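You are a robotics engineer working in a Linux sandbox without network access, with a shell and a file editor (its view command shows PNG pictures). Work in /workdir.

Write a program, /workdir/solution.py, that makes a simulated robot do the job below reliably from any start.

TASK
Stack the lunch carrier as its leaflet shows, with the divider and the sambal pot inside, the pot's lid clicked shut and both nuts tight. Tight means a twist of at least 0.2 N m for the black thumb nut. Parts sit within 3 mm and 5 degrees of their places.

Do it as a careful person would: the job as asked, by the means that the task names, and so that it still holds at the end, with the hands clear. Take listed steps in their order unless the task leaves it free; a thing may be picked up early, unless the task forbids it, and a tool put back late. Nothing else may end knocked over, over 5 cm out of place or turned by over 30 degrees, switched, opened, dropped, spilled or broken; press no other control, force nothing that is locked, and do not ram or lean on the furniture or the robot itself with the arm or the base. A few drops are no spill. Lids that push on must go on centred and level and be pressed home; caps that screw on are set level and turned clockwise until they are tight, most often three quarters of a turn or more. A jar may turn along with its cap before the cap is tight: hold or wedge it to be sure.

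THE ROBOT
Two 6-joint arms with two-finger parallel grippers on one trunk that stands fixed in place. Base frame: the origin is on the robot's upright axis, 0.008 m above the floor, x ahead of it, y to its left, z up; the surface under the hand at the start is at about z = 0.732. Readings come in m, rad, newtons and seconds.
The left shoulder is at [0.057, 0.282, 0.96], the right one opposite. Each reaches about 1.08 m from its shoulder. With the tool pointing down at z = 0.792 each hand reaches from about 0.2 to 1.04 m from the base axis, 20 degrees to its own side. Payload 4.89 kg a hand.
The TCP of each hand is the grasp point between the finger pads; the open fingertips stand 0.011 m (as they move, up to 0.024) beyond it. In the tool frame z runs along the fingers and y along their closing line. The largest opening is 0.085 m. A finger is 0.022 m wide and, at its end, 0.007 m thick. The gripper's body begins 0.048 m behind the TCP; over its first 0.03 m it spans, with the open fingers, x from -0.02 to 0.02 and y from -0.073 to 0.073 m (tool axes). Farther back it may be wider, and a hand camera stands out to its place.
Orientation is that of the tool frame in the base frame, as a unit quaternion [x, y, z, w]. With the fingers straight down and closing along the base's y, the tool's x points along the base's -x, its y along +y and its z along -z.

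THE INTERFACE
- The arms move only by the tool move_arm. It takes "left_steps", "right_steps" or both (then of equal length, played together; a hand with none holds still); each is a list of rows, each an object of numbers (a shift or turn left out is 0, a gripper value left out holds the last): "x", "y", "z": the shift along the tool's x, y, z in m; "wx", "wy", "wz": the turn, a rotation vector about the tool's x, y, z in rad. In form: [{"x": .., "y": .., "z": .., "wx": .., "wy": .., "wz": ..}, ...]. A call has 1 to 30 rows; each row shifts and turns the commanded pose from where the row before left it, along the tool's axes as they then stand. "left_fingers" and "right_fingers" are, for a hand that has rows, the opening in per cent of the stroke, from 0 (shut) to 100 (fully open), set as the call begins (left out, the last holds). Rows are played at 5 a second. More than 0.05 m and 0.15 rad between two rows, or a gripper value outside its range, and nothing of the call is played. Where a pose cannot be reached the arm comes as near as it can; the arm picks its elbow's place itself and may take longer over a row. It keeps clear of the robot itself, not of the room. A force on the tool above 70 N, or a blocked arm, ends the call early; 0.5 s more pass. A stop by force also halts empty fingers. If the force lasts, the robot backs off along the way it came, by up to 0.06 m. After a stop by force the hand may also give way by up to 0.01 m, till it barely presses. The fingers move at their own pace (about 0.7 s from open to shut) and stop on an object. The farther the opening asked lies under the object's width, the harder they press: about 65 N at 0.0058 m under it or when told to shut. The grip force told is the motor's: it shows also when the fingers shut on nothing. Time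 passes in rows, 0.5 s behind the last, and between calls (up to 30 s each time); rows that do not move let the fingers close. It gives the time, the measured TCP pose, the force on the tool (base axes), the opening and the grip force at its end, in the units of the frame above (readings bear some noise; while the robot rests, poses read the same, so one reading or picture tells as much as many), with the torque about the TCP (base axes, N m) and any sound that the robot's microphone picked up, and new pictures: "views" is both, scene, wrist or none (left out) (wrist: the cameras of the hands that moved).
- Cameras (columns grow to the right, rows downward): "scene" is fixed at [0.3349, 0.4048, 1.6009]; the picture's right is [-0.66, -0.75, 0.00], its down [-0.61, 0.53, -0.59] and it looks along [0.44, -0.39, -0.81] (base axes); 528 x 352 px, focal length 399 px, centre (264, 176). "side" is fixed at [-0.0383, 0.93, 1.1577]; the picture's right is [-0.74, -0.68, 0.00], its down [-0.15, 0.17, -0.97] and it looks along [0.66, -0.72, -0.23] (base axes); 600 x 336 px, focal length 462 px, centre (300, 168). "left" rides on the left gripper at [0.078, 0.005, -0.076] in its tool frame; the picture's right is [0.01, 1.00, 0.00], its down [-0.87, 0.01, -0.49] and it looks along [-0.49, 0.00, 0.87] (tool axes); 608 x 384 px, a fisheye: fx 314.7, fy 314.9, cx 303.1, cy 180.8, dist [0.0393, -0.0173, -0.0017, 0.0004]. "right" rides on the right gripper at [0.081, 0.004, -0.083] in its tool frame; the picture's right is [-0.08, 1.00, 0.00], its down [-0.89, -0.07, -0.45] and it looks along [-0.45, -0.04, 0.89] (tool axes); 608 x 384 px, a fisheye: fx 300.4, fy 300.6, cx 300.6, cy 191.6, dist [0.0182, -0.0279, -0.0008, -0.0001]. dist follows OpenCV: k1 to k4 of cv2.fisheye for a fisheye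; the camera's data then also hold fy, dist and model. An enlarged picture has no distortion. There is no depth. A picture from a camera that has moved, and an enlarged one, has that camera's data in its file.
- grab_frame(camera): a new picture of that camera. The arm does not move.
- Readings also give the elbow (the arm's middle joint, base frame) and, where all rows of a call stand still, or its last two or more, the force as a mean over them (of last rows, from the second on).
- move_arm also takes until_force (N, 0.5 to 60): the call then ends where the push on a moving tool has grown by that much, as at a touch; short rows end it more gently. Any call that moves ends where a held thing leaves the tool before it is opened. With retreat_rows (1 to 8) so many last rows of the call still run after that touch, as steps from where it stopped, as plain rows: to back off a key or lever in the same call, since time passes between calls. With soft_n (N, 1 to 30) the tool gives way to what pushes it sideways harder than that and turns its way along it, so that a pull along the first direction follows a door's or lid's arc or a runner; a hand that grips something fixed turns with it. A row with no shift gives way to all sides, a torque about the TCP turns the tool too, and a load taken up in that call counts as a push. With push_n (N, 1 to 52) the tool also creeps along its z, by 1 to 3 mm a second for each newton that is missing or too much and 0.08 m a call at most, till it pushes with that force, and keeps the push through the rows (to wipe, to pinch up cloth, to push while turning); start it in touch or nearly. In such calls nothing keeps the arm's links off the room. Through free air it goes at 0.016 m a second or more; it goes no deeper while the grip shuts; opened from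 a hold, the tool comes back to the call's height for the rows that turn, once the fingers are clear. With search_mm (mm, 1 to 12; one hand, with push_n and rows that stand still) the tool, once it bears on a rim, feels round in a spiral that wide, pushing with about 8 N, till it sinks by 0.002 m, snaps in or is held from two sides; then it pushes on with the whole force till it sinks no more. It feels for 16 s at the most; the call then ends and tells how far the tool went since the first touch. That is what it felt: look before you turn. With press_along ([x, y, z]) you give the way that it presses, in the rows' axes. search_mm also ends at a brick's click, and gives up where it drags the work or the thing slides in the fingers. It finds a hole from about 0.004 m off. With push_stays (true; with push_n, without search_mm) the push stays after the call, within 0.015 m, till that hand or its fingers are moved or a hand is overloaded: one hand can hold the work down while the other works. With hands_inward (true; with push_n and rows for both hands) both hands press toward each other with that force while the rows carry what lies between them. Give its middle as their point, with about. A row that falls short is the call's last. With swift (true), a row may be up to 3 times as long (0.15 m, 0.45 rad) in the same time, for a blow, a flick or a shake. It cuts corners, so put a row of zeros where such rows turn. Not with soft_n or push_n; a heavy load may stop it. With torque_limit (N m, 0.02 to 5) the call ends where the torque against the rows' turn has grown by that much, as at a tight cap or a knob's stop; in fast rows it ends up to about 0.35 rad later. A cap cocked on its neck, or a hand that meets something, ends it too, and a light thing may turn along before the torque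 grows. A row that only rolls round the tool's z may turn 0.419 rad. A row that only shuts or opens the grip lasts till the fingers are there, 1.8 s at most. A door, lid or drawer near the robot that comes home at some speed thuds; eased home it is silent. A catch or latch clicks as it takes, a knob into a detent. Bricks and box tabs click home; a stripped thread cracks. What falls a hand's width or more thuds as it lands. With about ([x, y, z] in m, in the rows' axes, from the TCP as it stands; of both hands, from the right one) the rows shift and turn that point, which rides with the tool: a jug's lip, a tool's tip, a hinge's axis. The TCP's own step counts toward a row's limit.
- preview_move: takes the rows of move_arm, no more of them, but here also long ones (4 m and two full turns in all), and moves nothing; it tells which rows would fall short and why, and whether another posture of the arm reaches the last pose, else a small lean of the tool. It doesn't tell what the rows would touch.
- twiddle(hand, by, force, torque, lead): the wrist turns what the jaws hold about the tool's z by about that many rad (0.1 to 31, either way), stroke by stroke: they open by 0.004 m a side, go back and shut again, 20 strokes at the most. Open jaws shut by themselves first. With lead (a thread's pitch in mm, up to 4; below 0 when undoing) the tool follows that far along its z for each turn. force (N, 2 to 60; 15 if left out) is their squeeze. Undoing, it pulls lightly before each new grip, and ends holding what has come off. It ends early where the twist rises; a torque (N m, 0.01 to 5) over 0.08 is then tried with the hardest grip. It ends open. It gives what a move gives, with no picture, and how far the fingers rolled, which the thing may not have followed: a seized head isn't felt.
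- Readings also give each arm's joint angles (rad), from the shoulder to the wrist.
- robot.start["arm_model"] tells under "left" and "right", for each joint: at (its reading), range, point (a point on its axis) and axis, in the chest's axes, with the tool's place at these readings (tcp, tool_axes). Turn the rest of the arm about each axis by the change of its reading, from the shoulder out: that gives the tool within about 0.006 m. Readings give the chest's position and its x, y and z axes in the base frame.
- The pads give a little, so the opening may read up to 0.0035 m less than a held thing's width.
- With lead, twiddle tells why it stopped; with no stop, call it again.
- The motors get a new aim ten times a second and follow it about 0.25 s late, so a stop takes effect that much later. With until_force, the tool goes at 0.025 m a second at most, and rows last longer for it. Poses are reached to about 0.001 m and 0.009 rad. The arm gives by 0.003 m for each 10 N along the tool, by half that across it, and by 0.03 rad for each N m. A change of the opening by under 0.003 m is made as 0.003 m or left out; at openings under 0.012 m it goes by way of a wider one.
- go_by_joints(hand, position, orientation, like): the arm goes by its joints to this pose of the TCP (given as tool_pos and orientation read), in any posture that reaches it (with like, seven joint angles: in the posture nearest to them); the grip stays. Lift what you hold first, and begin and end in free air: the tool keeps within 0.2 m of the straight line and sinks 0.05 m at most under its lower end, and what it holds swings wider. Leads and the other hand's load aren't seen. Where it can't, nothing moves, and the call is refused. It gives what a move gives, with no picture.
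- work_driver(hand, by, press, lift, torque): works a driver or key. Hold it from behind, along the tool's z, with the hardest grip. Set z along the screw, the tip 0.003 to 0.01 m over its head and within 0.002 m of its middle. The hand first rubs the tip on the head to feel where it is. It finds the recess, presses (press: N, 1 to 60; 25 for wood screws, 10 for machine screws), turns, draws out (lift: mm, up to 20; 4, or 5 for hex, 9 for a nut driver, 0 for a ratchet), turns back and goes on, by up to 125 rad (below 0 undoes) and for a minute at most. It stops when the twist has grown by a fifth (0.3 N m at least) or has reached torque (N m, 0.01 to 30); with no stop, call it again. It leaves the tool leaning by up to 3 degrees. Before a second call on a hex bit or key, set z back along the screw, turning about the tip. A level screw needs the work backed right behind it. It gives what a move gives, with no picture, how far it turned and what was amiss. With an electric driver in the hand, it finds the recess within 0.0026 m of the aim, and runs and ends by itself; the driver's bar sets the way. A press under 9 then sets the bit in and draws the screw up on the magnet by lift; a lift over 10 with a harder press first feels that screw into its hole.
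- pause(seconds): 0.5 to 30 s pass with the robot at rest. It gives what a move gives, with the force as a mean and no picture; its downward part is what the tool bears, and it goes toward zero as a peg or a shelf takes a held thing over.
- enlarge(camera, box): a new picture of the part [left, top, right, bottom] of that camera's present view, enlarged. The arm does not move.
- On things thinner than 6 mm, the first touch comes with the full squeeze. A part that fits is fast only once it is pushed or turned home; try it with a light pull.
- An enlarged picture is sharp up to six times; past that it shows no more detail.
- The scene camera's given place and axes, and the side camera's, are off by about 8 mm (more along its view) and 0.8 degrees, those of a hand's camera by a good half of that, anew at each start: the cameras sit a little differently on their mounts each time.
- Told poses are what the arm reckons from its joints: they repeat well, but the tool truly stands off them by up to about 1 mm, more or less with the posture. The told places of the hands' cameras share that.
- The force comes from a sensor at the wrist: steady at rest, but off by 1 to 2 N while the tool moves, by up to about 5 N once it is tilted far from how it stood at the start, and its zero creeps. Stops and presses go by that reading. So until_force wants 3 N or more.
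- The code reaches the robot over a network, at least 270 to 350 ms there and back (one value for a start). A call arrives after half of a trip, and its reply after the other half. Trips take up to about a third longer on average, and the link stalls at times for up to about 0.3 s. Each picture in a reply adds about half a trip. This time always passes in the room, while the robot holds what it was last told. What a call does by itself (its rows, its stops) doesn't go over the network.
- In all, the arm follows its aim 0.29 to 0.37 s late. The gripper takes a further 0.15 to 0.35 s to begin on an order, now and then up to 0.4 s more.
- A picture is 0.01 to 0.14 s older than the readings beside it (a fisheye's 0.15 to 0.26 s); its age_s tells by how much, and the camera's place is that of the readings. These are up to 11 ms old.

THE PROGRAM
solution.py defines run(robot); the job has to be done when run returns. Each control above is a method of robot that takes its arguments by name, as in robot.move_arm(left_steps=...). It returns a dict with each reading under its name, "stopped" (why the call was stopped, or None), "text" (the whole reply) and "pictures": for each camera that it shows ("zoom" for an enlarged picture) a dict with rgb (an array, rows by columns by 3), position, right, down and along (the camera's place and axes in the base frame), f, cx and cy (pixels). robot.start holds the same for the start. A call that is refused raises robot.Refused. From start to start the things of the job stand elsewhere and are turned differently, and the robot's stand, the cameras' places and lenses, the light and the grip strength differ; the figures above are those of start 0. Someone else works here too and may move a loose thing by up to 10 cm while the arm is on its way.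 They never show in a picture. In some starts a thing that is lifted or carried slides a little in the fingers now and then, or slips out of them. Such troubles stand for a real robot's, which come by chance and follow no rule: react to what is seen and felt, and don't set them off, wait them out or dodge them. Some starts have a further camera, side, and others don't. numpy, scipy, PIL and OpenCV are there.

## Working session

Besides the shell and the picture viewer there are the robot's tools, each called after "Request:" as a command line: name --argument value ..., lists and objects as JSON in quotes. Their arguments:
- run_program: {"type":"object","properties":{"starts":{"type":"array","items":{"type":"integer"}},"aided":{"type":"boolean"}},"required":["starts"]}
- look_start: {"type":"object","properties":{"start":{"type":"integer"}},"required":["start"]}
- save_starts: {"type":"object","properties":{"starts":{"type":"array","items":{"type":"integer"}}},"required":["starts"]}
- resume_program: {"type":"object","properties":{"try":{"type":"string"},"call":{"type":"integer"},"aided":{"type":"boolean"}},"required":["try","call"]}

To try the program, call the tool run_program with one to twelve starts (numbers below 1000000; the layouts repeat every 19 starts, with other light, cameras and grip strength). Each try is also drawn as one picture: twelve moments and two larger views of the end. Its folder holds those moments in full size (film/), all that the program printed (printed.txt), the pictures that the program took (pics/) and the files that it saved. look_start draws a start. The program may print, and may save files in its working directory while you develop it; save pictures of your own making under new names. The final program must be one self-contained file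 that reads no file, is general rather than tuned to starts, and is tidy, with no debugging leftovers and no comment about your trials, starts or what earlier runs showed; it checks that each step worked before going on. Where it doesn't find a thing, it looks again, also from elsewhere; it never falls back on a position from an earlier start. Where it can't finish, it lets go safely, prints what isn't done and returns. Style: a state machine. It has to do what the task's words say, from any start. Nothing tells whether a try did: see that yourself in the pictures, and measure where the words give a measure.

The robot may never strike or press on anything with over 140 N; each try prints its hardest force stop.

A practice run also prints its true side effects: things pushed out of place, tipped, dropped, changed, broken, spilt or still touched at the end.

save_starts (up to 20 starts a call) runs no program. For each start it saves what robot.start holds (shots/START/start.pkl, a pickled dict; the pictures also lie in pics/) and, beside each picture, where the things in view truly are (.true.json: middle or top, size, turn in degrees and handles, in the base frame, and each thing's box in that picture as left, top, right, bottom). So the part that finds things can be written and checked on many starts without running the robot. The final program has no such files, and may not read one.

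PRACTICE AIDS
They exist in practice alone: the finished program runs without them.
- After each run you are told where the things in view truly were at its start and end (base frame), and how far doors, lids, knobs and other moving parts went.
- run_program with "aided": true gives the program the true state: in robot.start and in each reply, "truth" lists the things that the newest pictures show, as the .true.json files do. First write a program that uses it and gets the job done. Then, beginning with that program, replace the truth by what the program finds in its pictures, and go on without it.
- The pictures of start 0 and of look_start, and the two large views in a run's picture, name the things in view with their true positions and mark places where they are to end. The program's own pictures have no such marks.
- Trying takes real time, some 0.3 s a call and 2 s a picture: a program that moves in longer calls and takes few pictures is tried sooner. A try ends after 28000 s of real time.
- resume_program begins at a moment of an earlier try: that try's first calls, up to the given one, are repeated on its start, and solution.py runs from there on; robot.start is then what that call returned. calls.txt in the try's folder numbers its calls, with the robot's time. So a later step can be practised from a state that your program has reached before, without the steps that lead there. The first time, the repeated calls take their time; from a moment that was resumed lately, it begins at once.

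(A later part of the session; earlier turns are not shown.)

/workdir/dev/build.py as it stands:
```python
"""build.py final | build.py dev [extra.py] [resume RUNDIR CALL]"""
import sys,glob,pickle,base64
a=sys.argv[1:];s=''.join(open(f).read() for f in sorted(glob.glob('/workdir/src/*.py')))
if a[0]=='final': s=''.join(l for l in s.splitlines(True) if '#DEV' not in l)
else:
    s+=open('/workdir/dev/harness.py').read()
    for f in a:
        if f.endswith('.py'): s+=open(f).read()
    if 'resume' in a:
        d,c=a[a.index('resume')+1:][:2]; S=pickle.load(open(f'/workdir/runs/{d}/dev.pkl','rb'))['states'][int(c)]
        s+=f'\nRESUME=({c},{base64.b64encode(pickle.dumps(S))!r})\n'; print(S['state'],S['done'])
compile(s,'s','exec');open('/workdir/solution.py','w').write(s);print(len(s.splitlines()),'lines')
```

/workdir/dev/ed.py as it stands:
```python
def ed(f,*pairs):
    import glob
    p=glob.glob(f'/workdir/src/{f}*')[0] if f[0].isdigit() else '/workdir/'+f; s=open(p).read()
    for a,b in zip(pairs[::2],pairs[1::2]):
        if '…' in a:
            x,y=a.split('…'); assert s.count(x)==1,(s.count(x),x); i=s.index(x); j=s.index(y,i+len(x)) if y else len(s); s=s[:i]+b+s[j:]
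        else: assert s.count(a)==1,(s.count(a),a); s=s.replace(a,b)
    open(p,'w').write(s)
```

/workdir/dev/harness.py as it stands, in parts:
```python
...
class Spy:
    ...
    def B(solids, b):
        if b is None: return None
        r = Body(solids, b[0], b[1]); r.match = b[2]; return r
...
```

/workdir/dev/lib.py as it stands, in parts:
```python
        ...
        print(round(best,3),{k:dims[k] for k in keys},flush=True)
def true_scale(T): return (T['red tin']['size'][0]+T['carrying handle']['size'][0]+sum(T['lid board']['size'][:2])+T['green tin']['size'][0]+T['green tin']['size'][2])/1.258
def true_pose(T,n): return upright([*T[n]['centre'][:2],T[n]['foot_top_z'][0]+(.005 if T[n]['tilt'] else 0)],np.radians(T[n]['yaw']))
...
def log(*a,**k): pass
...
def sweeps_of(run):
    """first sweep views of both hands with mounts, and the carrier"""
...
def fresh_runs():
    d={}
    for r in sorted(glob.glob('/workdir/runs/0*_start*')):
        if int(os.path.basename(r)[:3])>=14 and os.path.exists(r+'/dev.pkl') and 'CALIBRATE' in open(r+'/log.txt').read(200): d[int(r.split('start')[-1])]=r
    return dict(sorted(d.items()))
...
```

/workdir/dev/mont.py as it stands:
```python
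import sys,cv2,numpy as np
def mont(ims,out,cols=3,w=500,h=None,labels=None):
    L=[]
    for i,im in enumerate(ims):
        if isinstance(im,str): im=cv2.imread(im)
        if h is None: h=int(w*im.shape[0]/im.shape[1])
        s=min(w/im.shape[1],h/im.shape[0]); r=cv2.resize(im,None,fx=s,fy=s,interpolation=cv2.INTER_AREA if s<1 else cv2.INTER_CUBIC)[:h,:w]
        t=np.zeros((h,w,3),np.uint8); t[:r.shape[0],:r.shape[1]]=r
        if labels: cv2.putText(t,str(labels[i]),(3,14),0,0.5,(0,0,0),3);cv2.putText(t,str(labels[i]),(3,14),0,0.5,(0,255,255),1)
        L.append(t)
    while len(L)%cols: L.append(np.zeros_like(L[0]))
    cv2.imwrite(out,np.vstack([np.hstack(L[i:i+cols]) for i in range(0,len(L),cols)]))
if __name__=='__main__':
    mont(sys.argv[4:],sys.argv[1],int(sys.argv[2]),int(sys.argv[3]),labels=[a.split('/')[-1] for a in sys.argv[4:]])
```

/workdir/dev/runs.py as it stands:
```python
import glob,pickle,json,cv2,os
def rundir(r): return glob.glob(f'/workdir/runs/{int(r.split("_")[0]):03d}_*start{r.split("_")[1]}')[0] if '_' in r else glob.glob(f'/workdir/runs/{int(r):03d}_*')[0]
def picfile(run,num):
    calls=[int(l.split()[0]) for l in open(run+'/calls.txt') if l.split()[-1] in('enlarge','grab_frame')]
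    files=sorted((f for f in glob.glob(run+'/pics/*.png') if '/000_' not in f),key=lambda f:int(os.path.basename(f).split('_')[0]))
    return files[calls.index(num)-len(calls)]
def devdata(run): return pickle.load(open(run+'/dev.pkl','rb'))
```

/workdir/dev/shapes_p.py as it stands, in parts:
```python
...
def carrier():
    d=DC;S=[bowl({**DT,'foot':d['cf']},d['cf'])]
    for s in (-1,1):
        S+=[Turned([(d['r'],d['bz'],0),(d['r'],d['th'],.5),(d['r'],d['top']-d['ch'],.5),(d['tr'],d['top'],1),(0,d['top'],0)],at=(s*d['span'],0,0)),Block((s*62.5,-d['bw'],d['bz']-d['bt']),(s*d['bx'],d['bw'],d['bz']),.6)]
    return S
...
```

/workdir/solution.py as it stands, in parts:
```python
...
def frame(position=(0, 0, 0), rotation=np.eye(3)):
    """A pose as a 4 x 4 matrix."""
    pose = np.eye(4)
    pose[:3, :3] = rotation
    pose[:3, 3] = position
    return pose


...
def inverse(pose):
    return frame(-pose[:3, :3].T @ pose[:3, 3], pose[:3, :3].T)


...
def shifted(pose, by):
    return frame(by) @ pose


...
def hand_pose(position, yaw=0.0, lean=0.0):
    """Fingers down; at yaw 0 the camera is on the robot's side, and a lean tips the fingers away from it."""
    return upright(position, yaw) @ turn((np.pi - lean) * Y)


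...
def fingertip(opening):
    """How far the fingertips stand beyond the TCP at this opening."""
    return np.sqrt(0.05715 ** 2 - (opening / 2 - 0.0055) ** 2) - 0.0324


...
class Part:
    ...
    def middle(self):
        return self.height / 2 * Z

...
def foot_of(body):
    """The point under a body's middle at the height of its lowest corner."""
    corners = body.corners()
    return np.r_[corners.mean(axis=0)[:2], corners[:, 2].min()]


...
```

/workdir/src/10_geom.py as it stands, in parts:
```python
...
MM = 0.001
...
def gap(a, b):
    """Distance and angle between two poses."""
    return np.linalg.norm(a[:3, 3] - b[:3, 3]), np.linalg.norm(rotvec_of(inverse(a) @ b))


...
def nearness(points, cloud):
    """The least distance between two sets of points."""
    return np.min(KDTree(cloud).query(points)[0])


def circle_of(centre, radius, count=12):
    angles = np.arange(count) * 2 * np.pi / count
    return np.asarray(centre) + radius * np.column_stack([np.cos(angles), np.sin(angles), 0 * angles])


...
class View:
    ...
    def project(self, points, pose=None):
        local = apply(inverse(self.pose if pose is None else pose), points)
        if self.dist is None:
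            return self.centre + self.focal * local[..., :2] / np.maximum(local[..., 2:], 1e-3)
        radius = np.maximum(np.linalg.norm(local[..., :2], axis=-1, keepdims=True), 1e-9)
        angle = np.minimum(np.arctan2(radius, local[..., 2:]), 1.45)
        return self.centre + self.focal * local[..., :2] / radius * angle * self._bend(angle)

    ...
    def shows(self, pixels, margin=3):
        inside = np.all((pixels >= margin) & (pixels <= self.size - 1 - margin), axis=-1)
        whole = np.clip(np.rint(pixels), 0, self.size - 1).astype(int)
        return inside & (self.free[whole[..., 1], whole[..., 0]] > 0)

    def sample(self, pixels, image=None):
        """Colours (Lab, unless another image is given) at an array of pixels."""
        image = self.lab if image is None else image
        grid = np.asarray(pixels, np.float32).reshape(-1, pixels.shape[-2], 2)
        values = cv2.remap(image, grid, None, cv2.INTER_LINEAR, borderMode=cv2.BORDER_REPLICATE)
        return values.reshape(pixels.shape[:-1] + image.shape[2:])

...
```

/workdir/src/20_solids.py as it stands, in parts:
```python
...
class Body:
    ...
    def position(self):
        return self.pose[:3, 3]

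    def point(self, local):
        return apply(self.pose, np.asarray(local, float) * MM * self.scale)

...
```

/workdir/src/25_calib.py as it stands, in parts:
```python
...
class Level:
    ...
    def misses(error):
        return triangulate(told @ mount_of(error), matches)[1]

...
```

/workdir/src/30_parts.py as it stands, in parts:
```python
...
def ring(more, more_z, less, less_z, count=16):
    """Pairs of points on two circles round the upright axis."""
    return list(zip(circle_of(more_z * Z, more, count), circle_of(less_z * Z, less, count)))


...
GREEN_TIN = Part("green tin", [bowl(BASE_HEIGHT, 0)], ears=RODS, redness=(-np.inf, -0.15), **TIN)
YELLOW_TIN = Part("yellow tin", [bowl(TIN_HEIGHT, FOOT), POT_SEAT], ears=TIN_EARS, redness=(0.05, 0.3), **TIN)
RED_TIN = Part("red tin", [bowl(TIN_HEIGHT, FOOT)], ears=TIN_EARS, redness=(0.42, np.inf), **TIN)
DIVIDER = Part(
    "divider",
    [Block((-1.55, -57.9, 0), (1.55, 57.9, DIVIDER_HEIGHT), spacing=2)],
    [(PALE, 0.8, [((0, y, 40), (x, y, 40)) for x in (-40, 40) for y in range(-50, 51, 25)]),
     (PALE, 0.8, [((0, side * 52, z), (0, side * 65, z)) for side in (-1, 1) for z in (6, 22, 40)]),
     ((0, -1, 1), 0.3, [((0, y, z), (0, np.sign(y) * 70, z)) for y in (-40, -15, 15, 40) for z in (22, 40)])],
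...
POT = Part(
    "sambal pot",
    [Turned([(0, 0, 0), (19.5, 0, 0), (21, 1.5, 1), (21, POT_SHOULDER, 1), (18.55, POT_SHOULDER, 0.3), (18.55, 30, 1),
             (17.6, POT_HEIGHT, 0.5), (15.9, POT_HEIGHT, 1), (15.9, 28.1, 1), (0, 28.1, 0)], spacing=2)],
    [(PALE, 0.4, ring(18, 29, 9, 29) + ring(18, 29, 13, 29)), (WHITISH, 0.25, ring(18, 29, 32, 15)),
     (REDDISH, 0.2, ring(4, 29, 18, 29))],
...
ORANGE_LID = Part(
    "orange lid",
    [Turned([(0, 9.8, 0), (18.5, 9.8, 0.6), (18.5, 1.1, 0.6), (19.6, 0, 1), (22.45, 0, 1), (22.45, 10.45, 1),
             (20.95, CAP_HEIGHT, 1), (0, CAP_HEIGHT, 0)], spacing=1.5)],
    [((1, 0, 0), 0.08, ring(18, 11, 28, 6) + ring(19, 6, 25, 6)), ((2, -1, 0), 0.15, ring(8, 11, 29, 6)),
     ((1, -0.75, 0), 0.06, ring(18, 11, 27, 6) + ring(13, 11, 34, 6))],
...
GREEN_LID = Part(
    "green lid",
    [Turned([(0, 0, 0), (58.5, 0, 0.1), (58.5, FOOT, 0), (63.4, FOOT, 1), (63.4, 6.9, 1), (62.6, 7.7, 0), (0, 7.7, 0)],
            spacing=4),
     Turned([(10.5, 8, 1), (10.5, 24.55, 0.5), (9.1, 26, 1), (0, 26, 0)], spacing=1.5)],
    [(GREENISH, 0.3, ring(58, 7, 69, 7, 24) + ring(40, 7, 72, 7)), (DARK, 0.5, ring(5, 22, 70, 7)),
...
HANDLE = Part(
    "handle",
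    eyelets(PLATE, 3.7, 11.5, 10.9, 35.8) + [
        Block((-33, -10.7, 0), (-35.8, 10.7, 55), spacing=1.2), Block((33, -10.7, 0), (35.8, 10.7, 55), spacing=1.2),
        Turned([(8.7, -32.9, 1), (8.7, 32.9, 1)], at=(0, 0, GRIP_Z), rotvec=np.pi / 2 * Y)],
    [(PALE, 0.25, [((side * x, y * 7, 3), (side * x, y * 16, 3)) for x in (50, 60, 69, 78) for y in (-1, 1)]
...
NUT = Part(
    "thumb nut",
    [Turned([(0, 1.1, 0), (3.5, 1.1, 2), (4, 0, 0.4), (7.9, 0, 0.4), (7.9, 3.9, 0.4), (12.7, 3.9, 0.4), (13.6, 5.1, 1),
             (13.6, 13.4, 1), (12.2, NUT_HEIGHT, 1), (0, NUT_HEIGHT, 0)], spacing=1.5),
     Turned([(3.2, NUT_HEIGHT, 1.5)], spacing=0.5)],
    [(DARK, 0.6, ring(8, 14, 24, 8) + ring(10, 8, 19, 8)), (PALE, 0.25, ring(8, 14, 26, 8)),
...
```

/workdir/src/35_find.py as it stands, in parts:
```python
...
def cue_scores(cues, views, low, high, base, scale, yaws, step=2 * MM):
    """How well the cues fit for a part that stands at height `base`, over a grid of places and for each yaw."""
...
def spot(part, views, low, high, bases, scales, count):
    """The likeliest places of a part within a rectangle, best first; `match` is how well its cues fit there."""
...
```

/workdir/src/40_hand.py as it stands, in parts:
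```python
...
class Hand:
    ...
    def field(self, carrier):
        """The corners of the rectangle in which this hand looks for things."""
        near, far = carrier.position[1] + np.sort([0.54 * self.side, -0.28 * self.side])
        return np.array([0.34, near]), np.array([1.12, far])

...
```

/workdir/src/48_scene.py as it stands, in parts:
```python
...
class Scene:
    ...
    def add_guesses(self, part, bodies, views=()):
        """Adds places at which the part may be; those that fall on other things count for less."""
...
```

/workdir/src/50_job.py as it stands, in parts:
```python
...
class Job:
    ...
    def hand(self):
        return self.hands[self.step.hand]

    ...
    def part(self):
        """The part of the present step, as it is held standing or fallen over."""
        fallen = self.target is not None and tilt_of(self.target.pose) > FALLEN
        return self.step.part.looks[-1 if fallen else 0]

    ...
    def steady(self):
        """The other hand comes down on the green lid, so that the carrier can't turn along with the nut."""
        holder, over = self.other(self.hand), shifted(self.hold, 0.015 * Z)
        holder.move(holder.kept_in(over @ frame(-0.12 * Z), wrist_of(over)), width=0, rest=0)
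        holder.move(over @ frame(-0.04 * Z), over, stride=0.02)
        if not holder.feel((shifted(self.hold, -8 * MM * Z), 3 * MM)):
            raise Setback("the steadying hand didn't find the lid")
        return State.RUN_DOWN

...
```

View /tmp/v/a.png

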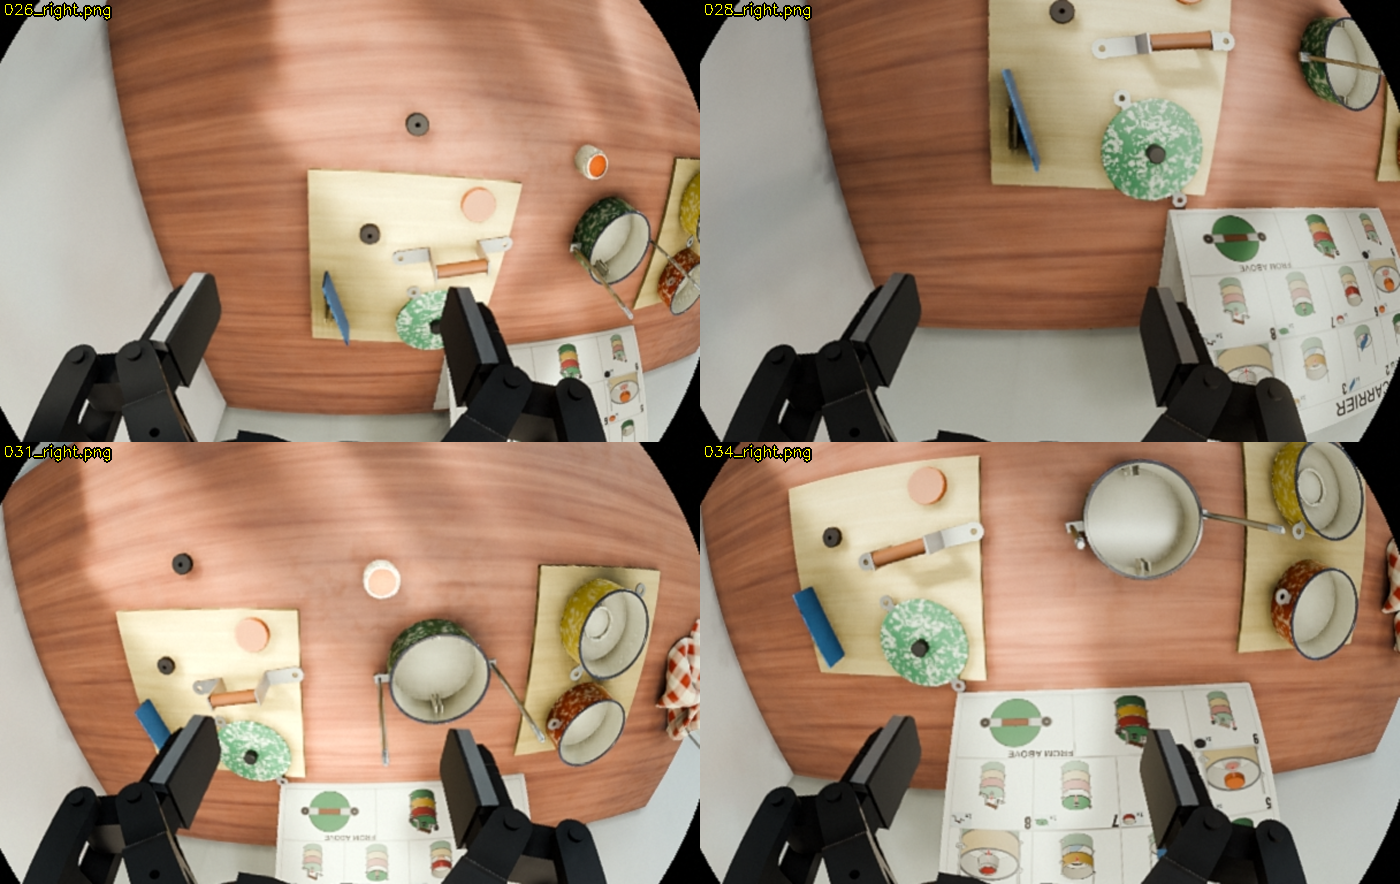

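```bash
cd /workdir && . dev/env; ls -l --time-style=full-iso runs/026_start*/log.txt runs/026_start*/solution.py runs/026_start*/printed.txt | awk '{print substr($7,1,5),$9}' | sort | tr '\n' ' ' | sed 's/runs.026_start//g'; echo; cat dev/t_leaf.py; sed -n '/def sweeps_of/,/^def /p' dev/lib.py dev/runs.py | head -20
```

```text
22:39 101/solution.py 22:39 140/solution.py 22:39 141/solution.py 22:39 145/solution.py 22:39 149/solution.py 22:40 142/solution.py 22:40 143/solution.py 22:40 144/solution.py 22:40 146/solution.py 22:40 147/solution.py 22:40 148/solution.py 22:40 150/solution.py 22:59 140/printed.txt 23:01 144/printed.txt 23:01 145/printed.txt 23:01 149/printed.txt 23:02 141/printed.txt 23:02 142/printed.txt 23:02 146/printed.txt 23:02 150/printed.txt 23:03 148/printed.txt 23:05 101/printed.txt 23:07 143/printed.txt 23:29 147/log.txt 23:29 147/printed.txt 23:32 140/log.txt 23:32 144/log.txt 23:33 145/log.txt 23:35 101/log.txt 23:35 141/log.txt 23:36 142/log.txt 23:36 143/log.txt 23:37 146/log.txt 23:37 148/log.txt 23:37 150/log.txt 23:45 149/log.txt 
from lib import *
import lib
for s,r in fresh_runs().items():
    sw,car=sweeps_of(r);out=[]
    lib.log=lambda *a:out.append(a)
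    j=Job.__new__(Job);j.scene=Scene();j.scene.carrier=car;j.sweeps=sw;j.setbacks=Counter();j.hands={}
    for n in sw: h=Hand.__new__(Hand);h.name=n;h.side=1 if n=='left' else -1;j.hands[n]=h
    j.read_leaflet();T=[t for k,v in sorted(devdata(r)['truth'].items()) if k<45 for t in v];res=''
    for p,g in j.scene.guesses.items():
        tr=np.array([t['centre'] for t in T if p.name in t['name']]);n=1+(p is NUT)
        ok=[np.linalg.norm(tr[:,:2]-b.position[:2],axis=1).min()<.015 for b in g]
        res+=f" {p.name[:3]} {g[n-1].match:.2f}/{g[n].match if len(g)>n else 0:.2f}"+('' if all(ok[:n]) else ' WRONG')
    print(s,f'{j.scene.leaflet.match:.2f} n{out[0][1]} {out[0][2]:.2f}',j.scene.to_do[1].part.name[:3],res.replace('0.','.'),flush=True)
def sweeps_of(run):
    """first sweep views of both hands with mounts, and the carrier"""
    D=devdata(run);S=[s for k,s in sorted(D['states'].items()) if s['carrier'] is not None and s['state']!='FIND_CARRIER'][0];out={}
    for h in ('left','right'):
        fs=sorted((f for f in glob.glob(f'{run}/pics/*_{h}.png') if '/000_' not in f),key=lambda f:int(os.path.basename(f).split('_')[0]))[:4];out[h]=[]
        for f in fs:
            p=json.load(open(f[:-3]+'json'));p['rgb']=cv2.imread(f)[...,::-1]
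            v=View(p,S['hands'][h]['mount']);hide_gripper(v,v.told@inverse(S['hands'][h]['bracket']),.0855);out[h].append(v)
    return out,Body(GREEN_TIN.solids,*S['carrier'][:2])
def fresh_runs():
```

```bash
cd /workdir && . dev/env; cat > /tmp/mk.py <<'E'
from lib import *
D={}
for s,r in fresh_runs().items():
    sw,car=sweeps_of(r);T={}
    for k,v in sorted(devdata(r)['truth'].items()):
        if k<45:
            for t in v:
                L=T.setdefault(t['name'],[])
                if all(np.linalg.norm(np.subtract(t['centre'],u['centre']))>.01 for u in L): L.append(t)
    D[s]=(r,car.pose,car.scale,T)
pickle.dump(D,open('/tmp/sw.pkl','wb'))
E
python /tmp/mk.py; cat > /tmp/oc.py <<'E'
from lib import *
import matplotlib
D=pickle.load(open('/tmp/sw.pkl','rb'))
E
cat > /tmp/oc.py <<'E'
from lib import *
D=pickle.load(open('/tmp/sw.pkl','rb'));tiles=[];A=[];B=[]
for s,(r,pose,sc,T) in D.items():
    sw,car=sweeps_of(r);c=np.array(T['orange lid'][0]['centre']);row=[];a=[];b=[]
    for v in sw['right']:
        p=v.project(c+circle_of(6*MM*Z,.016));q=v.project(c+circle_of(0,.03));t=v.project(np.array([c[0]-.09,c[1],pose[2,3]])+circle_of(0,.03))
        if v.shows(p).all() and v.shows(q).sum()>8:
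            f=lambda p:np.median(np.log(v.sample(p[v.shows(p)],v.rgb)+12.),0)
            a.append(f(p)-f(q))
            if v.shows(t).sum()>8: b.append(f(p)-f(t))
    A.append(np.r_[s,np.mean(a,0)])
    if b: B.append(np.r_[s,np.mean(b,0)])
    v=sw['right'][0];tiles.append(cv2.resize(cv2.getRectSubPix(v.rgb[...,::-1].copy(),(100,100),tuple(map(float,v.project(c)-[0,20]))),(150,150)))
for nm,M in (('board',A),('table',B)):
    M=np.array(M);print(nm)
    for w in [(1,0,0),(1,-1,0),(2,-1,0),(1,0,-1),(0,1,-1),(1,-.75,0),(1,-.5,-.3)]:
        x=np.sort(M[:,1:]@w);print('  ',w,x[:5].round(2),np.median(x).round(2),x[-2:].round(2))
tiles+=[tiles[0]*0]*(-len(tiles)%10)
cv2.imwrite('/tmp/v/a.png',np.vstack([np.hstack(tiles[i:i+10]) for i in range(0,len(tiles),10)]))
E
python /tmp/oc.py
```

```text
board
   (1, 0, 0) [0.   0.01 0.05 0.05 0.07] 0.24 [0.4 0.4]
   (1, -1, 0) [0.03 0.11 0.12 0.15 0.15] 0.26 [0.45 0.52]
   (2, -1, 0) [0.11 0.14 0.18 0.2  0.23] 0.51 [0.76 0.84]
   (1, 0, -1) [0.06 0.09 0.1  0.12 0.12] 0.43 [1.65 1.77]
   (0, 1, -1) [-0.13 -0.07 -0.06 -0.06 -0.06] 0.17 [1.13 1.41]
   (1, -0.75, 0) [0.05 0.08 0.13 0.13 0.13] 0.25 [0.39 0.47]
   (1, -0.5, -0.3) [0.06 0.08 0.12 0.16 0.16] 0.3 [0.79 0.82]
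table
   (1, 0, 0) [0.04 0.08 0.09 0.12 0.14] 0.32 [0.59 0.64]
   (1, -1, 0) [-0.08 -0.04  0.06  0.09  0.09] 0.21 [0.41 0.42]
   (2, -1, 0) [0.01 0.15 0.2  0.23 0.24] 0.53 [0.9  1.04]
   (1, 0, -1) [-0.12 -0.03 -0.    0.01  0.04] 0.35 [1.97 2.02]
   (0, 1, -1) [-0.23 -0.19 -0.14 -0.11 -0.09] 0.16 [1.69 1.76]
   (1, -0.75, 0) [-0.04  0.03  0.09  0.09  0.1 ] 0.25 [0.41 0.46]
   (1, -0.5, -0.3) [-0.06  0.02  0.1   0.1   0.11] 0.29 [0.78 0.87]
```

View /tmp/v/a.png

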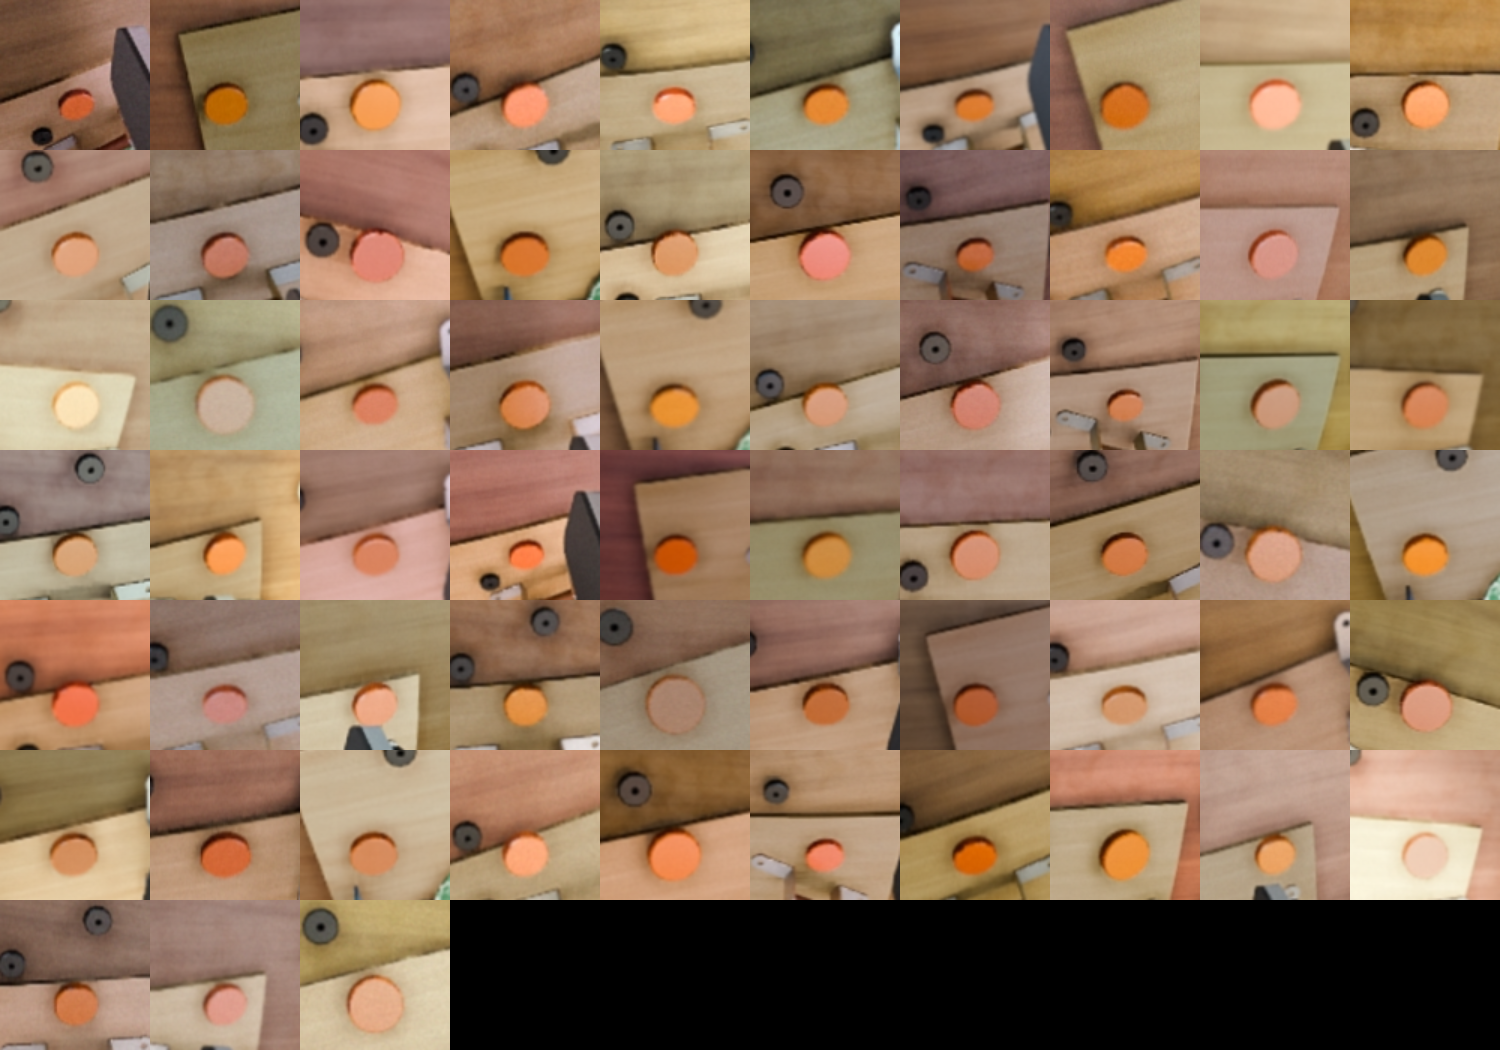

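```bash
cd /workdir && . dev/env; cat > dev/t_cue.py <<'E'
from lib import *
D=pickle.load(open('/tmp/sw.pkl','rb'))
def quads(colour,clear,*rings): return [(colour,clear,sum((r[4*i:4*i+4] for r in rings),[])) for i in range(4)]
W=(2,-1,0)
C=dict(A=ORANGE_LID.cues,
 B=[((3,-1,0),.2,ring(18,11,28,6)+ring(19,6,25,6)),(W,.15,ring(8,11,29,6)),((1,-.75,0),.06,ring(18,11,27,6)+ring(13,11,34,6))],
 C=quads(W,.12,ring(18,11,28,6),ring(8,11,29,6),ring(13,11,34,6)),
 D=quads((3,-2,0),.2,ring(18,11,27,6),ring(8,11,29,6),ring(13,11,34,6))+[((3,-1,0),.15,ring(18,11,28,6)+ring(19,6,25,6))])
R={k:[] for k in C};h=Hand.__new__(Hand);h.side=-1
for s,(r,pose,sc,T) in D.items():
    sw,car=sweeps_of(r);c=np.array(T['orange lid'][0]['centre']);z=pose[2,3]
    big=[(np.array(t['centre'][:2]),.085) for n in('green tin','yellow tin','red tin','green lid') for t in T.get(n,[])]+[(np.array(t['centre'][:2]),.03) for n in('sambal pot','carrying handle') for t in T[n]]
    for k,cues in C.items():
        G=spot(replace(ORANGE_LID,cues=cues),sw['right'],*h.field(car),[z,z+.01],[sc],12)
        t=max([g.match for g in G if np.linalg.norm(g.position[:2]-c[:2])<.012]+[0])
        f=max(g.match*(.62 if any(np.linalg.norm(g.position[:2]-p)<d for p,d in big) else 1) for g in G if np.linalg.norm(g.position[:2]-c[:2])>.03)
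        R[k].append((t,f,s))
for k,v in R.items():
    v=np.array(v);o=np.argsort(v[:,0]);m=np.argsort(v[:,0]-v[:,1])
    print(k,'true',' '.join(f'{v[i,0]:.2f}({v[i,2]:.0f})' for i in o[:5]),'| margin',' '.join(f'{v[i,0]-v[i,1]:.2f}({v[i,2]:.0f})' for i in m[:6]),'| med',np.median(v[:,:2],0).round(2))
E
time python dev/t_cue.py; for k in red yel sam thu div gre han; do echo -n "$k: "; grep -o "$k \.[0-9]*/" /tmp/leaf.txt | sort | head -6 | cut -c5- | tr '\n' ' '; echo; done
```

```text
A true 0.37(147) 0.54(113) 0.64(33) 0.69(56) 0.69(87) | margin -0.14(113) -0.06(147) 0.10(56) 0.23(25) 0.24(87) 0.25(33) | med [0.91 0.51]
B true 0.57(147) 0.63(33) 0.79(113) 0.85(87) 0.88(56) | margin 0.09(147) 0.11(113) 0.19(33) 0.26(25) 0.28(56) 0.30(48) | med [0.93 0.52]
C true 0.71(147) 0.81(33) 0.88(113) 0.93(87) 0.93(11) | margin 0.17(113) 0.19(25) 0.21(144) 0.23(148) 0.24(24) 0.25(18) | med [0.94 0.58]
D true 0.56(33) 0.68(147) 0.84(113) 0.86(87) 0.88(11) | margin 0.10(33) 0.17(113) 0.20(147) 0.24(25) 0.27(144) 0.28(48) | med [0.93 0.5 ]
red: .54/ .58/ .59/ .59/ .60/ .60/ 
yel: .41/ .46/ .59/ .60/ .62/ .63/ 
sam: .46/ .47/ .56/ .58/ .65/ .67/ 
thu: .51/ .52/ .64/ .64/ .68/ .72/ 
div: .49/ .51/ .51/ .56/ .56/ .58/ 
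gre: .76/ .79/ .80/ .81/ .81/ .83/ 
han: .45/ .47/ .49/ .53/ .53/ .57/ 
real	2m15.012s
user	2m5.284s
sys	0m13.149s
```

```bash
cd /workdir && . dev/env; dev/sb 026 143 'missed the thumb' 8 0 | cut -c1-210 | head -32; dev/sb 026 143 'divider was stopped' 7 0 | cut -c1-210;  dev/sb 026 143 'lid was stopped' 9 0 | cut -c1-210; grep "stock divider" runs/026_start147/log.txt | cut -c1-200; grep -m7 "stock" runs/026_start147/log.txt | cut -c1-200
```

```text
[44 76s] stock divider [([0.742, -0.35, 0.745], 0.49), ([0.564, 0.264, 0.745], 0.27)]
[62 126s] stock divider [([0.742, -0.35, 0.745], 0.76), ([0.564, 0.262, 0.745], 0.26)]
[44 76s] stock yellow tin [([0.528, 0.274, 0.745], 0.65)]
[44 76s] stock red tin [([0.68, 0.304, 0.745], 0.72)]
[44 76s] stock green lid [([0.774, -0.202, 0.745], 0.8), ([0.786, -0.338, 0.735], 0.41)]
[44 76s] stock handle [([0.748, -0.358, 0.745], 0.45), ([0.648, -0.198, 0.745], 0.45), ([0.684, 0.22, 0.735], 0.37), ([0.706, -0.366, 0.745], 0.37), ([0.548, 0.2, 0.735], 0.36), ([0.584, 0.258, 0.735]
[44 76s] stock divider [([0.742, -0.35, 0.745], 0.49), ([0.564, 0.264, 0.745], 0.27)]
[44 76s] stock sambal pot [([0.504, -0.024, 0.735], 0.64)]
[44 76s] stock orange lid [([0.528, 0.044, 0.735], 0.42), ([0.76, -0.418, 0.735], 0.4), ([0.752, -0.196, 0.735], 0.37), ([0.798, -0.2, 0.745], 0.3), ([0.854, -0.196, 0.735], 0.27), ([0.658, 0.286, 0.7ls: cannot access '/workdir/runs/022_*start143': No such file or directory
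grep: /log.txt: No such file or directory
ls: cannot access '/workdir/runs/022_*start143': No such file or directory
grep: /log.txt: No such file or directory
ls: cannot access '/workdir/runs/022_*start143': No such file or directory
grep: /log.txt: No such file or directory
```

```bash
cd /workdir && . dev/env; python - <<'E'
from ed import ed
ed('30','''    [((1, 0, 0), 0.08, ring(18, 11, 28, 6)…    holds=all_round(7.5)''','''    [(ORANGE, 0.12, [pair for inner, outer in ((18, 28), (8, 29), (13, 34)) for pair in ring(inner, 11, outer, 6)[quarter]])
     for quarter in QUARTERS],
''',
'''GREENISH, WHITISH = (-1, 0, 0), (-1, 0, 1), (1, -1, 0), (-1, 1, 0), (-0.7, 0, 1)''','''GREENISH = (-1, 0, 0), (-1, 0, 1), (1, -1, 0), (-1, 1, 0)
WHITISH, ORANGE = (-0.7, 0, 1), (2, -1, 0)''',
'GREEN_LID, HANDLE, DIVIDER, POT','GREEN_LID, DIVIDER, HANDLE, POT',
'''[(colour, 1.5 * clear, ring(4, 22, 28, 22)) for colour, clear, _ in ORANGE_LID.cues]''','''[(ORANGE, 0.22, pairs) for pairs in quarters(ring(4, 22, 28, 22))]''',
'''def all_round(''','''def quarters(*rings):
    """The pairs of these rings, sorted by the quarter of the circle in which they lie."""
    return [[pair for pairs in rings for pair in pairs[first:first + 4]] for first in range(0, 16, 4)]


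def all_round(''')
ed('30','''    [(ORANGE, 0.12, [pair…    holds=all_round(7.5)''','''    [(ORANGE, 0.12, pairs) for pairs in quarters(ring(18, 11, 28, 6), ring(8, 11, 29, 6), ring(13, 11, 34, 6))],
''')
ed('48','''        self.bumps = []     # points at which a finger has met something unforeseen''','''        self.misses = defaultdict(list)     # places at which each part has been looked for in vain
        self.bumps = []                     # points at which a finger has met something unforeseen''',
'''    def add_guesses(…        others = [body''','''    def add_guesses(self, part, bodies, views=(), leniency=0.0):
        """Adds places at which the part may be; those on other things, and those tried before, count for less."""
''',
'if body.match > part.faintest]','if body.match > part.faintest - leniency]',
'''            if nearness(body.point(part.middle)[:2], others) < 10 * MM:''','''            body.match *= 0.75 ** sum(gap(body.pose, miss)[0] < 0.02 for miss in self.misses[part])
            if nearness(body.point(part.middle)[:2], others) < 10 * MM:''',
'def take_stock(self, hand, views):','def take_stock(self, hand, views, leniency=0.0):',
'''            self.add_guesses(part, spot(part, views, *hand.field(self.carrier), bases, [self.carrier.scale], 6), views)''',
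'''            bodies = spot(part, views, *hand.field(self.carrier), bases, [self.carrier.scale], 12)
            self.add_guesses(part, bodies, views, leniency)''')
ed('50','scene.take_stock(hand, views)','scene.take_stock(hand, views, self.leniency)',
'''            guesses.pop(0)
        raise''','''            self.scene.misses[part].append(guesses.pop(0).pose)
        raise''')
ed('10','from collections import Counter','from collections import Counter, defaultdict')
E
dev/sb 26 143 'missed the thumb' 7 0 | cut -c1-230 | head -26; dev/sb 26 143 'divider was stopped' 8 0 | cut -c1-230;  dev/sb 26 143 'lid was stopped' 9 0 | cut -c1-230
```

```text
[322 699s] grip 0.37 [-0.04 0.7 0.5 -0.24 0.75 1.57]
[323 704s] . {right: 9 f: 39.76} [ 751. -356.7 812.8] F[-0.5 1.7 1.0] o33.6 g0.1 
[324 704s] N103 near m 0.88 [ 791.29 -358.78 765.38] yaw -0.09 tilt 180.00 moved=[-1.47 0.2 -0.23]
[325 708s] . {right: 15 until_force: 4.0} [ 777.6 -358.9 778.5] F[-1.1 1.5 1.3] o33.6 g0.0 
[326 710s] . {right: 1 f: 0.0} [ 777.8 -358.7 778.2] F[-1.1 2.2 2.5] o0.0 g71.8 {stopped: stopped in row 1 (right hand): the held thing left
[327 712s] . {right: 1 f: 37.41} [ 777.7 -358.7 778.1] F[-0.7 1.7 0.9] o32.1 g0.2 
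[328 713s] . {right: 3} [ 766. -357.8 792. ] F[-0.3 1.9 0.1] o32.1 g0.3 
[328 713s] SETBACK the fingers missed the thumb nut
--
[337 729s] grip 0.38 [-0.3 0.7 0.5 -0.24 0.75 1.57]
[338 738s] . {right: 15 f: 39.76} [ 769.9 -342.9 812.6] F[-1.0 1.2 1.1] o33.9 g0.1 
[339 738s] N106 near m 0.89 [ 808.11 -355.19 765.15] yaw 0.15 tilt 180.00 moved=[-1.83 0.42 -0.22]
[340 743s] . {right: 15 until_force: 4.0} [ 794.7 -350.4 778.1] F[-0.9 1.3 1.3] o33.9 g0.0 
[341 744s] . {right: 1 f: 0.0} [ 794.9 -350.7 777.8] F[-1.0 1.0 1.0] o0.0 g71.4 {stopped: stopped in row 1 (right hand): the held thing left
[342 746s] . {right: 1 f: 37.41} [ 794.7 -350.6 777.9] F[-0.9 1.1 1.3] o32.1 g0.1 
[343 748s] . {right: 3} [ 783.4 -346.8 792.3] F[-0.8 1.1 0.6] o32.1 g0.0 
[343 748s] SETBACK the fingers missed the thumb nut
--
[415 909s] grip 0.37 [-0. 0.7 0.51 -0.24 0.75 1.57]
[416 919s] . {right: 17 f: 39.76} [ 833.2 -346.2 812. ] F[-0.7 1.5 0.5] o33.9 g0.1 
[417 919s] N120 near m 0.81 [ 873.48 -346.44 765.41] yaw -179.78 tilt 180.00 moved=[-1.97 -0.02 0.04]
[418 924s] . {right: 15 until_force: 4.0} [ 860.6 -346.5 777.5] F[-0.8 1.4 1.0] o33.9 g0.0 
[419 926s] . {right: 1 f: 0.0} [ 860. -346.5 778.5] F[-1.4 1.2 3.1] o0.0 g79.3 
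[420 928s] . {right: 1 f: 37.41} [ 860.1 -346.5 777.3] F[-0.7 1.3 0.6] o32.1 g0.4 
[421 929s] . {right: 3} [ 848.1 -346.5 791.7] F[-0.4 1.5 0.3] o32.1 g0.1 
[421 929s] SETBACK the fingers missed the thumb nut
[68 146s] N10 host m 0.80 [747.5 -44.86 741.54] yaw 52.92 tilt 0.00 moved=[ 0.06 -0.03 0.06]
[68 146s] N11 host1 m 0.80 [747.57 -44.9 741.54] yaw 53.00 tilt 0.00 moved=[ 0.06 -0.04 0. ]
[68 146s] ===== INSERT divider
[69 149s] . {right: 4} [722.6 -25.8 846.6] F[0.1 0.6 0.7] o2.7 g84.0 
[70 153s] . {right: 20 until_force: 4.0} [722.3 -26.1 801.3] F[0.1 0.6 2.0] o2.7 g84.0 {stopped: "stopped in row 17 (right hand): the force 
[70 153s] inserted 7.14 [ 0.02 -0.15 6.6 -2.99 -1.85 4.39]
[71 153s] N12 stopped m 0.00 [747.63 -44.94 752.03] yaw 53.17 tilt 0.20 
[72 157s] . {right: 13} [722.3 -26.6 852.3] F[-0.1 0.6 -0.5] o2.7 g83.7 
[72 157s] SETBACK the divider was stopped 7 mm over its seat
[170 363s] N47 load m 0.93 [747.27 -45.72 833.84] yaw 43.26 tilt 0.41 d=[ 0.32 0.42 -0.03 -2.53 -4.52 0.48]
[170 363s] N48 host m 0.73 [747.77 -46.18 741.28] yaw 53.24 tilt 0.00 moved=[ 0.61 -0.55 0.86]
[170 363s] N49 host1 m 0.91 [747.67 -46.24 741.28] yaw 53.24 tilt 0.00 moved=[-0.1 -0.06 0. ]
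[170 363s] ===== INSERT orange lid
[171 366s] . {right: 4} [743.9 -48.2 857.1] F[0.0 0.6 0.8] o40.5 g12.9 
[172 368s] . {right: 9 until_force: 4.0} [743.4 -47.7 850.6] F[0.1 0.8 1.0] o40.5 g13.2 {stopped: "stopped in row 6 (right hand): the force 
[172 368s] inserted 5.72 [ 0.11 0.52 5.29 -4.6 -5.13 -0.37]
[173 368s] N50 stopped m 0.00 [747.49 -45.73 822.44] yaw 43.24 tilt 0.39 
[174 371s] . {right: 5} [743.8 -47.9 863.3] F[-0.2 0.4 0.1] o40.5 g13.5 
[174 371s] SETBACK the orange lid was stopped 6 mm over its seat
```

```bash
cd /workdir && . dev/env; python - <<'E'
from ed import ed
ed('45','''        middle[2] = max(middle[2], foot_of…        in_hand = inverse(tool) @ body.pose''','''        rise = max(foot_of(body)[2] + depth * np.cos(lean) + (9 * abs(np.sin(lean)) + 2) * MM - middle[2], 0)
        tool = hand_pose(middle + rise * Z, yaw, lean) @ frame((depth - fingertip(part.width * body.scale * MM)) * Z)
        tool = shifted(tool, min(rise, 4 * MM) * tool[:3, 2] * [1, 1, 0])   # a low part is held by the pads' corners
''')
E
sed -i 's/^for s,r in fresh_runs().items():/for s,r in [(s,r) for s,r in fresh_runs().items() if len(sys.argv)<2 or str(s) in sys.argv]:/' dev/t_leaf.py; time python dev/t_leaf.py 11 68 113 147 87 33 144 148 101 25 56 | cut -c1-150; python dev/build.py dev && python dev/fake.py 8 | tail -1 | cut -c1-150; python dev/build.py final; python dev/unused.py | grep -v 'top '; awk 'length>120' solution.py; grep -c DEV solution.py
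```

```text
11 0.81 n22 0.76 yel  red .62/.19 yel .75/.00 sam .78/.00 thu .84/.46 div .82/.00 ora .93/.64 gre .85/.00 han .47/.41
25 0.85 n28 0.62 yel  red .54/.00 yel .74/.00 sam .76/.00 thu .88/.42 div .87/.00 ora .94/.52 gre .90/.00 han .58/.50
33 0.76 n49 0.58 yel  red .71/.00 yel .60/.00 sam .56/.25 thu .72/.32 div .77/.00 ora .81/.63 gre .91/.00 han .68/.41
56 0.81 n21 0.52 yel  red .65/.00 yel .62/.00 sam .77/.00 thu .82/.33 div .61/.00 ora .94/.64 gre .86/.00 han .76/.30
68 0.82 n21 0.63 yel  red .67/.00 yel .72/.00 sam .77/.00 thu .83/.38 div .79/.00 ora .93/.67 gre .80/.00 han .42/.39
87 0.84 n21 0.81 yel  red .63/.00 yel .70/.23 sam .75/.00 thu .64/.48 div .77/.00 ora .93/.46 gre .81/.00 han .45/.38
101 0.88 n30 0.90 yel  red .69/.00 yel .72/.00 sam .85/.38 thu .83/.36 div .86/.29 ora .94/.57 gre .90/.00 han .72/.50
113 0.79 n28 0.70 yel  red .67/.00 yel .75/.00 sam .86/.25 thu .88/.35 div .71/.42 ora .88/.71 gre .90/.00 han .82/.44
144 0.73 n35 0.85 yel  red .69/.24 yel .68/.00 sam .83/.00 thu .89/.39 div .84/.34 ora .94/.72 gre .83/.00 han .79/.40
147 0.80 n35 0.56 yel  red .72/.00 yel .65/.00 sam .64/.00 thu .36/.33 WRONG div .79/.27 ora .71/.40 gre .81/.41 han .45/.37
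148 0.70 n35 0.84 yel  red .53/.21 yel .70/.00 sam .77/.00 thu .76/.38 div .74/.00 ora .95/.72 gre .91/.00 han .79/.37
2364 lines
INSERT RELEASE CHECK REACH_NUT STEADY RUN_DOWN LET_UP CHECK REACH_NUT STEADY RUN_DOWN TIGHTEN LET_UP CHECK REACH_NUT STEADY RUN_DOWN TIGHTEN LET_UP CH
2257 lines
own_edges {'eye'}
attrs set()
0
real	1m37.857s
user	1m36.391s
sys	0m3.030s
```

```bash
cd /workdir && . dev/env; cat > dev/t_cue2.py <<'E'
from lib import *
D=pickle.load(open('/tmp/sw.pkl','rb'));R={}
for s,(r,pose,sc,T) in D.items():
    sw,car=sweeps_of(r)
    for p in (NUT,POT,HANDLE,DIVIDER,YELLOW_TIN,GREEN_TIN,GREEN_LID):
        for t in [t for n in T if p.name in n for t in T[n]]:
            c=np.array(t['centre']);z=t['foot_top_z'][0]-(3*MM if p is GREEN_TIN else 0);V=sw['left'] if p is YELLOW_TIN else sw['right']+sw['left'] if p is GREEN_TIN else sw['right']
            M=np.array([cue_scores([q],V,c[:2]-.004,c[:2]+.005,z,sc,[np.radians(t['yaw'])*p.oblong]).ravel() for q in p.cues]);tot=(M.mean(0)+M.min(0))/2;i=tot.argmax()
            R.setdefault(p.name,[]).append((round(float(tot[i]),2),s,M[:,i].round(2).astype(float).round(2).tolist()))
for k,v in R.items(): v.sort();print(k,'med',v[len(v)//2][0],*v[:5])
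E
time python dev/t_cue2.py
```

```text
thumb nut med 0.88 (-0.03, 147, [0.94, 0.0, -0.29]) (0.67, 36, [0.95, 0.76, 0.57]) (0.68, 87, [0.94, 0.64, 0.62]) (0.69, 52, [0.58, 0.91, 0.91]) (0.74, 77, [0.67, 0.89, 0.9])
sambal pot med 0.85 (0.51, 22, [0.35, 0.91, 0.74]) (0.53, 60, [0.41, 0.87, 0.69]) (0.6, 33, [0.56, 0.81, 0.56]) (0.63, 36, [0.58, 0.8, 0.69]) (0.68, 147, [0.66, 0.77, 0.66])
handle med 0.78 (0.52, 147, [0.4, 0.6, 0.88]) (0.53, 45, [0.84, 0.46, 0.47]) (0.53, 68, [0.52, 0.57, 0.55]) (0.53, 140, [0.89, 0.51, 0.45]) (0.54, 11, [0.65, 0.79, 0.45])
divider med 0.76 (0.54, 27, [0.71, 0.44, 0.79]) (0.54, 146, [0.83, 0.42, 0.76]) (0.56, 143, [0.81, 0.48, 0.65]) (0.6, 48, [0.85, 0.52, 0.66]) (0.61, 29, [0.87, 0.53, 0.68])
yellow tin med 0.83 (0.1, 36, [0.17, 0.08]) (0.13, 74, [0.19, 0.11]) (0.16, 150, [0.16, 0.16]) (0.7, 45, [0.89, 0.64]) (0.73, 61, [0.82, 0.7])
green tin med 0.57 (0.39, 142, [0.89, 0.22]) (0.4, 45, [0.87, 0.25]) (0.4, 52, [0.89, 0.24]) (0.41, 3, [0.9, 0.25]) (0.45, 18, [0.92, 0.29])
green lid med 0.9 (0.77, 36, [0.72, 0.84, 0.9]) (0.8, 21, [0.77, 0.87, 0.88]) (0.81, 68, [0.8, 0.81, 0.83]) (0.81, 147, [0.75, 0.93, 0.92]) (0.82, 0, [0.84, 0.81, 0.83])
real	0m19.371s
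user	0m18.863s
sys	0m0.364s
```

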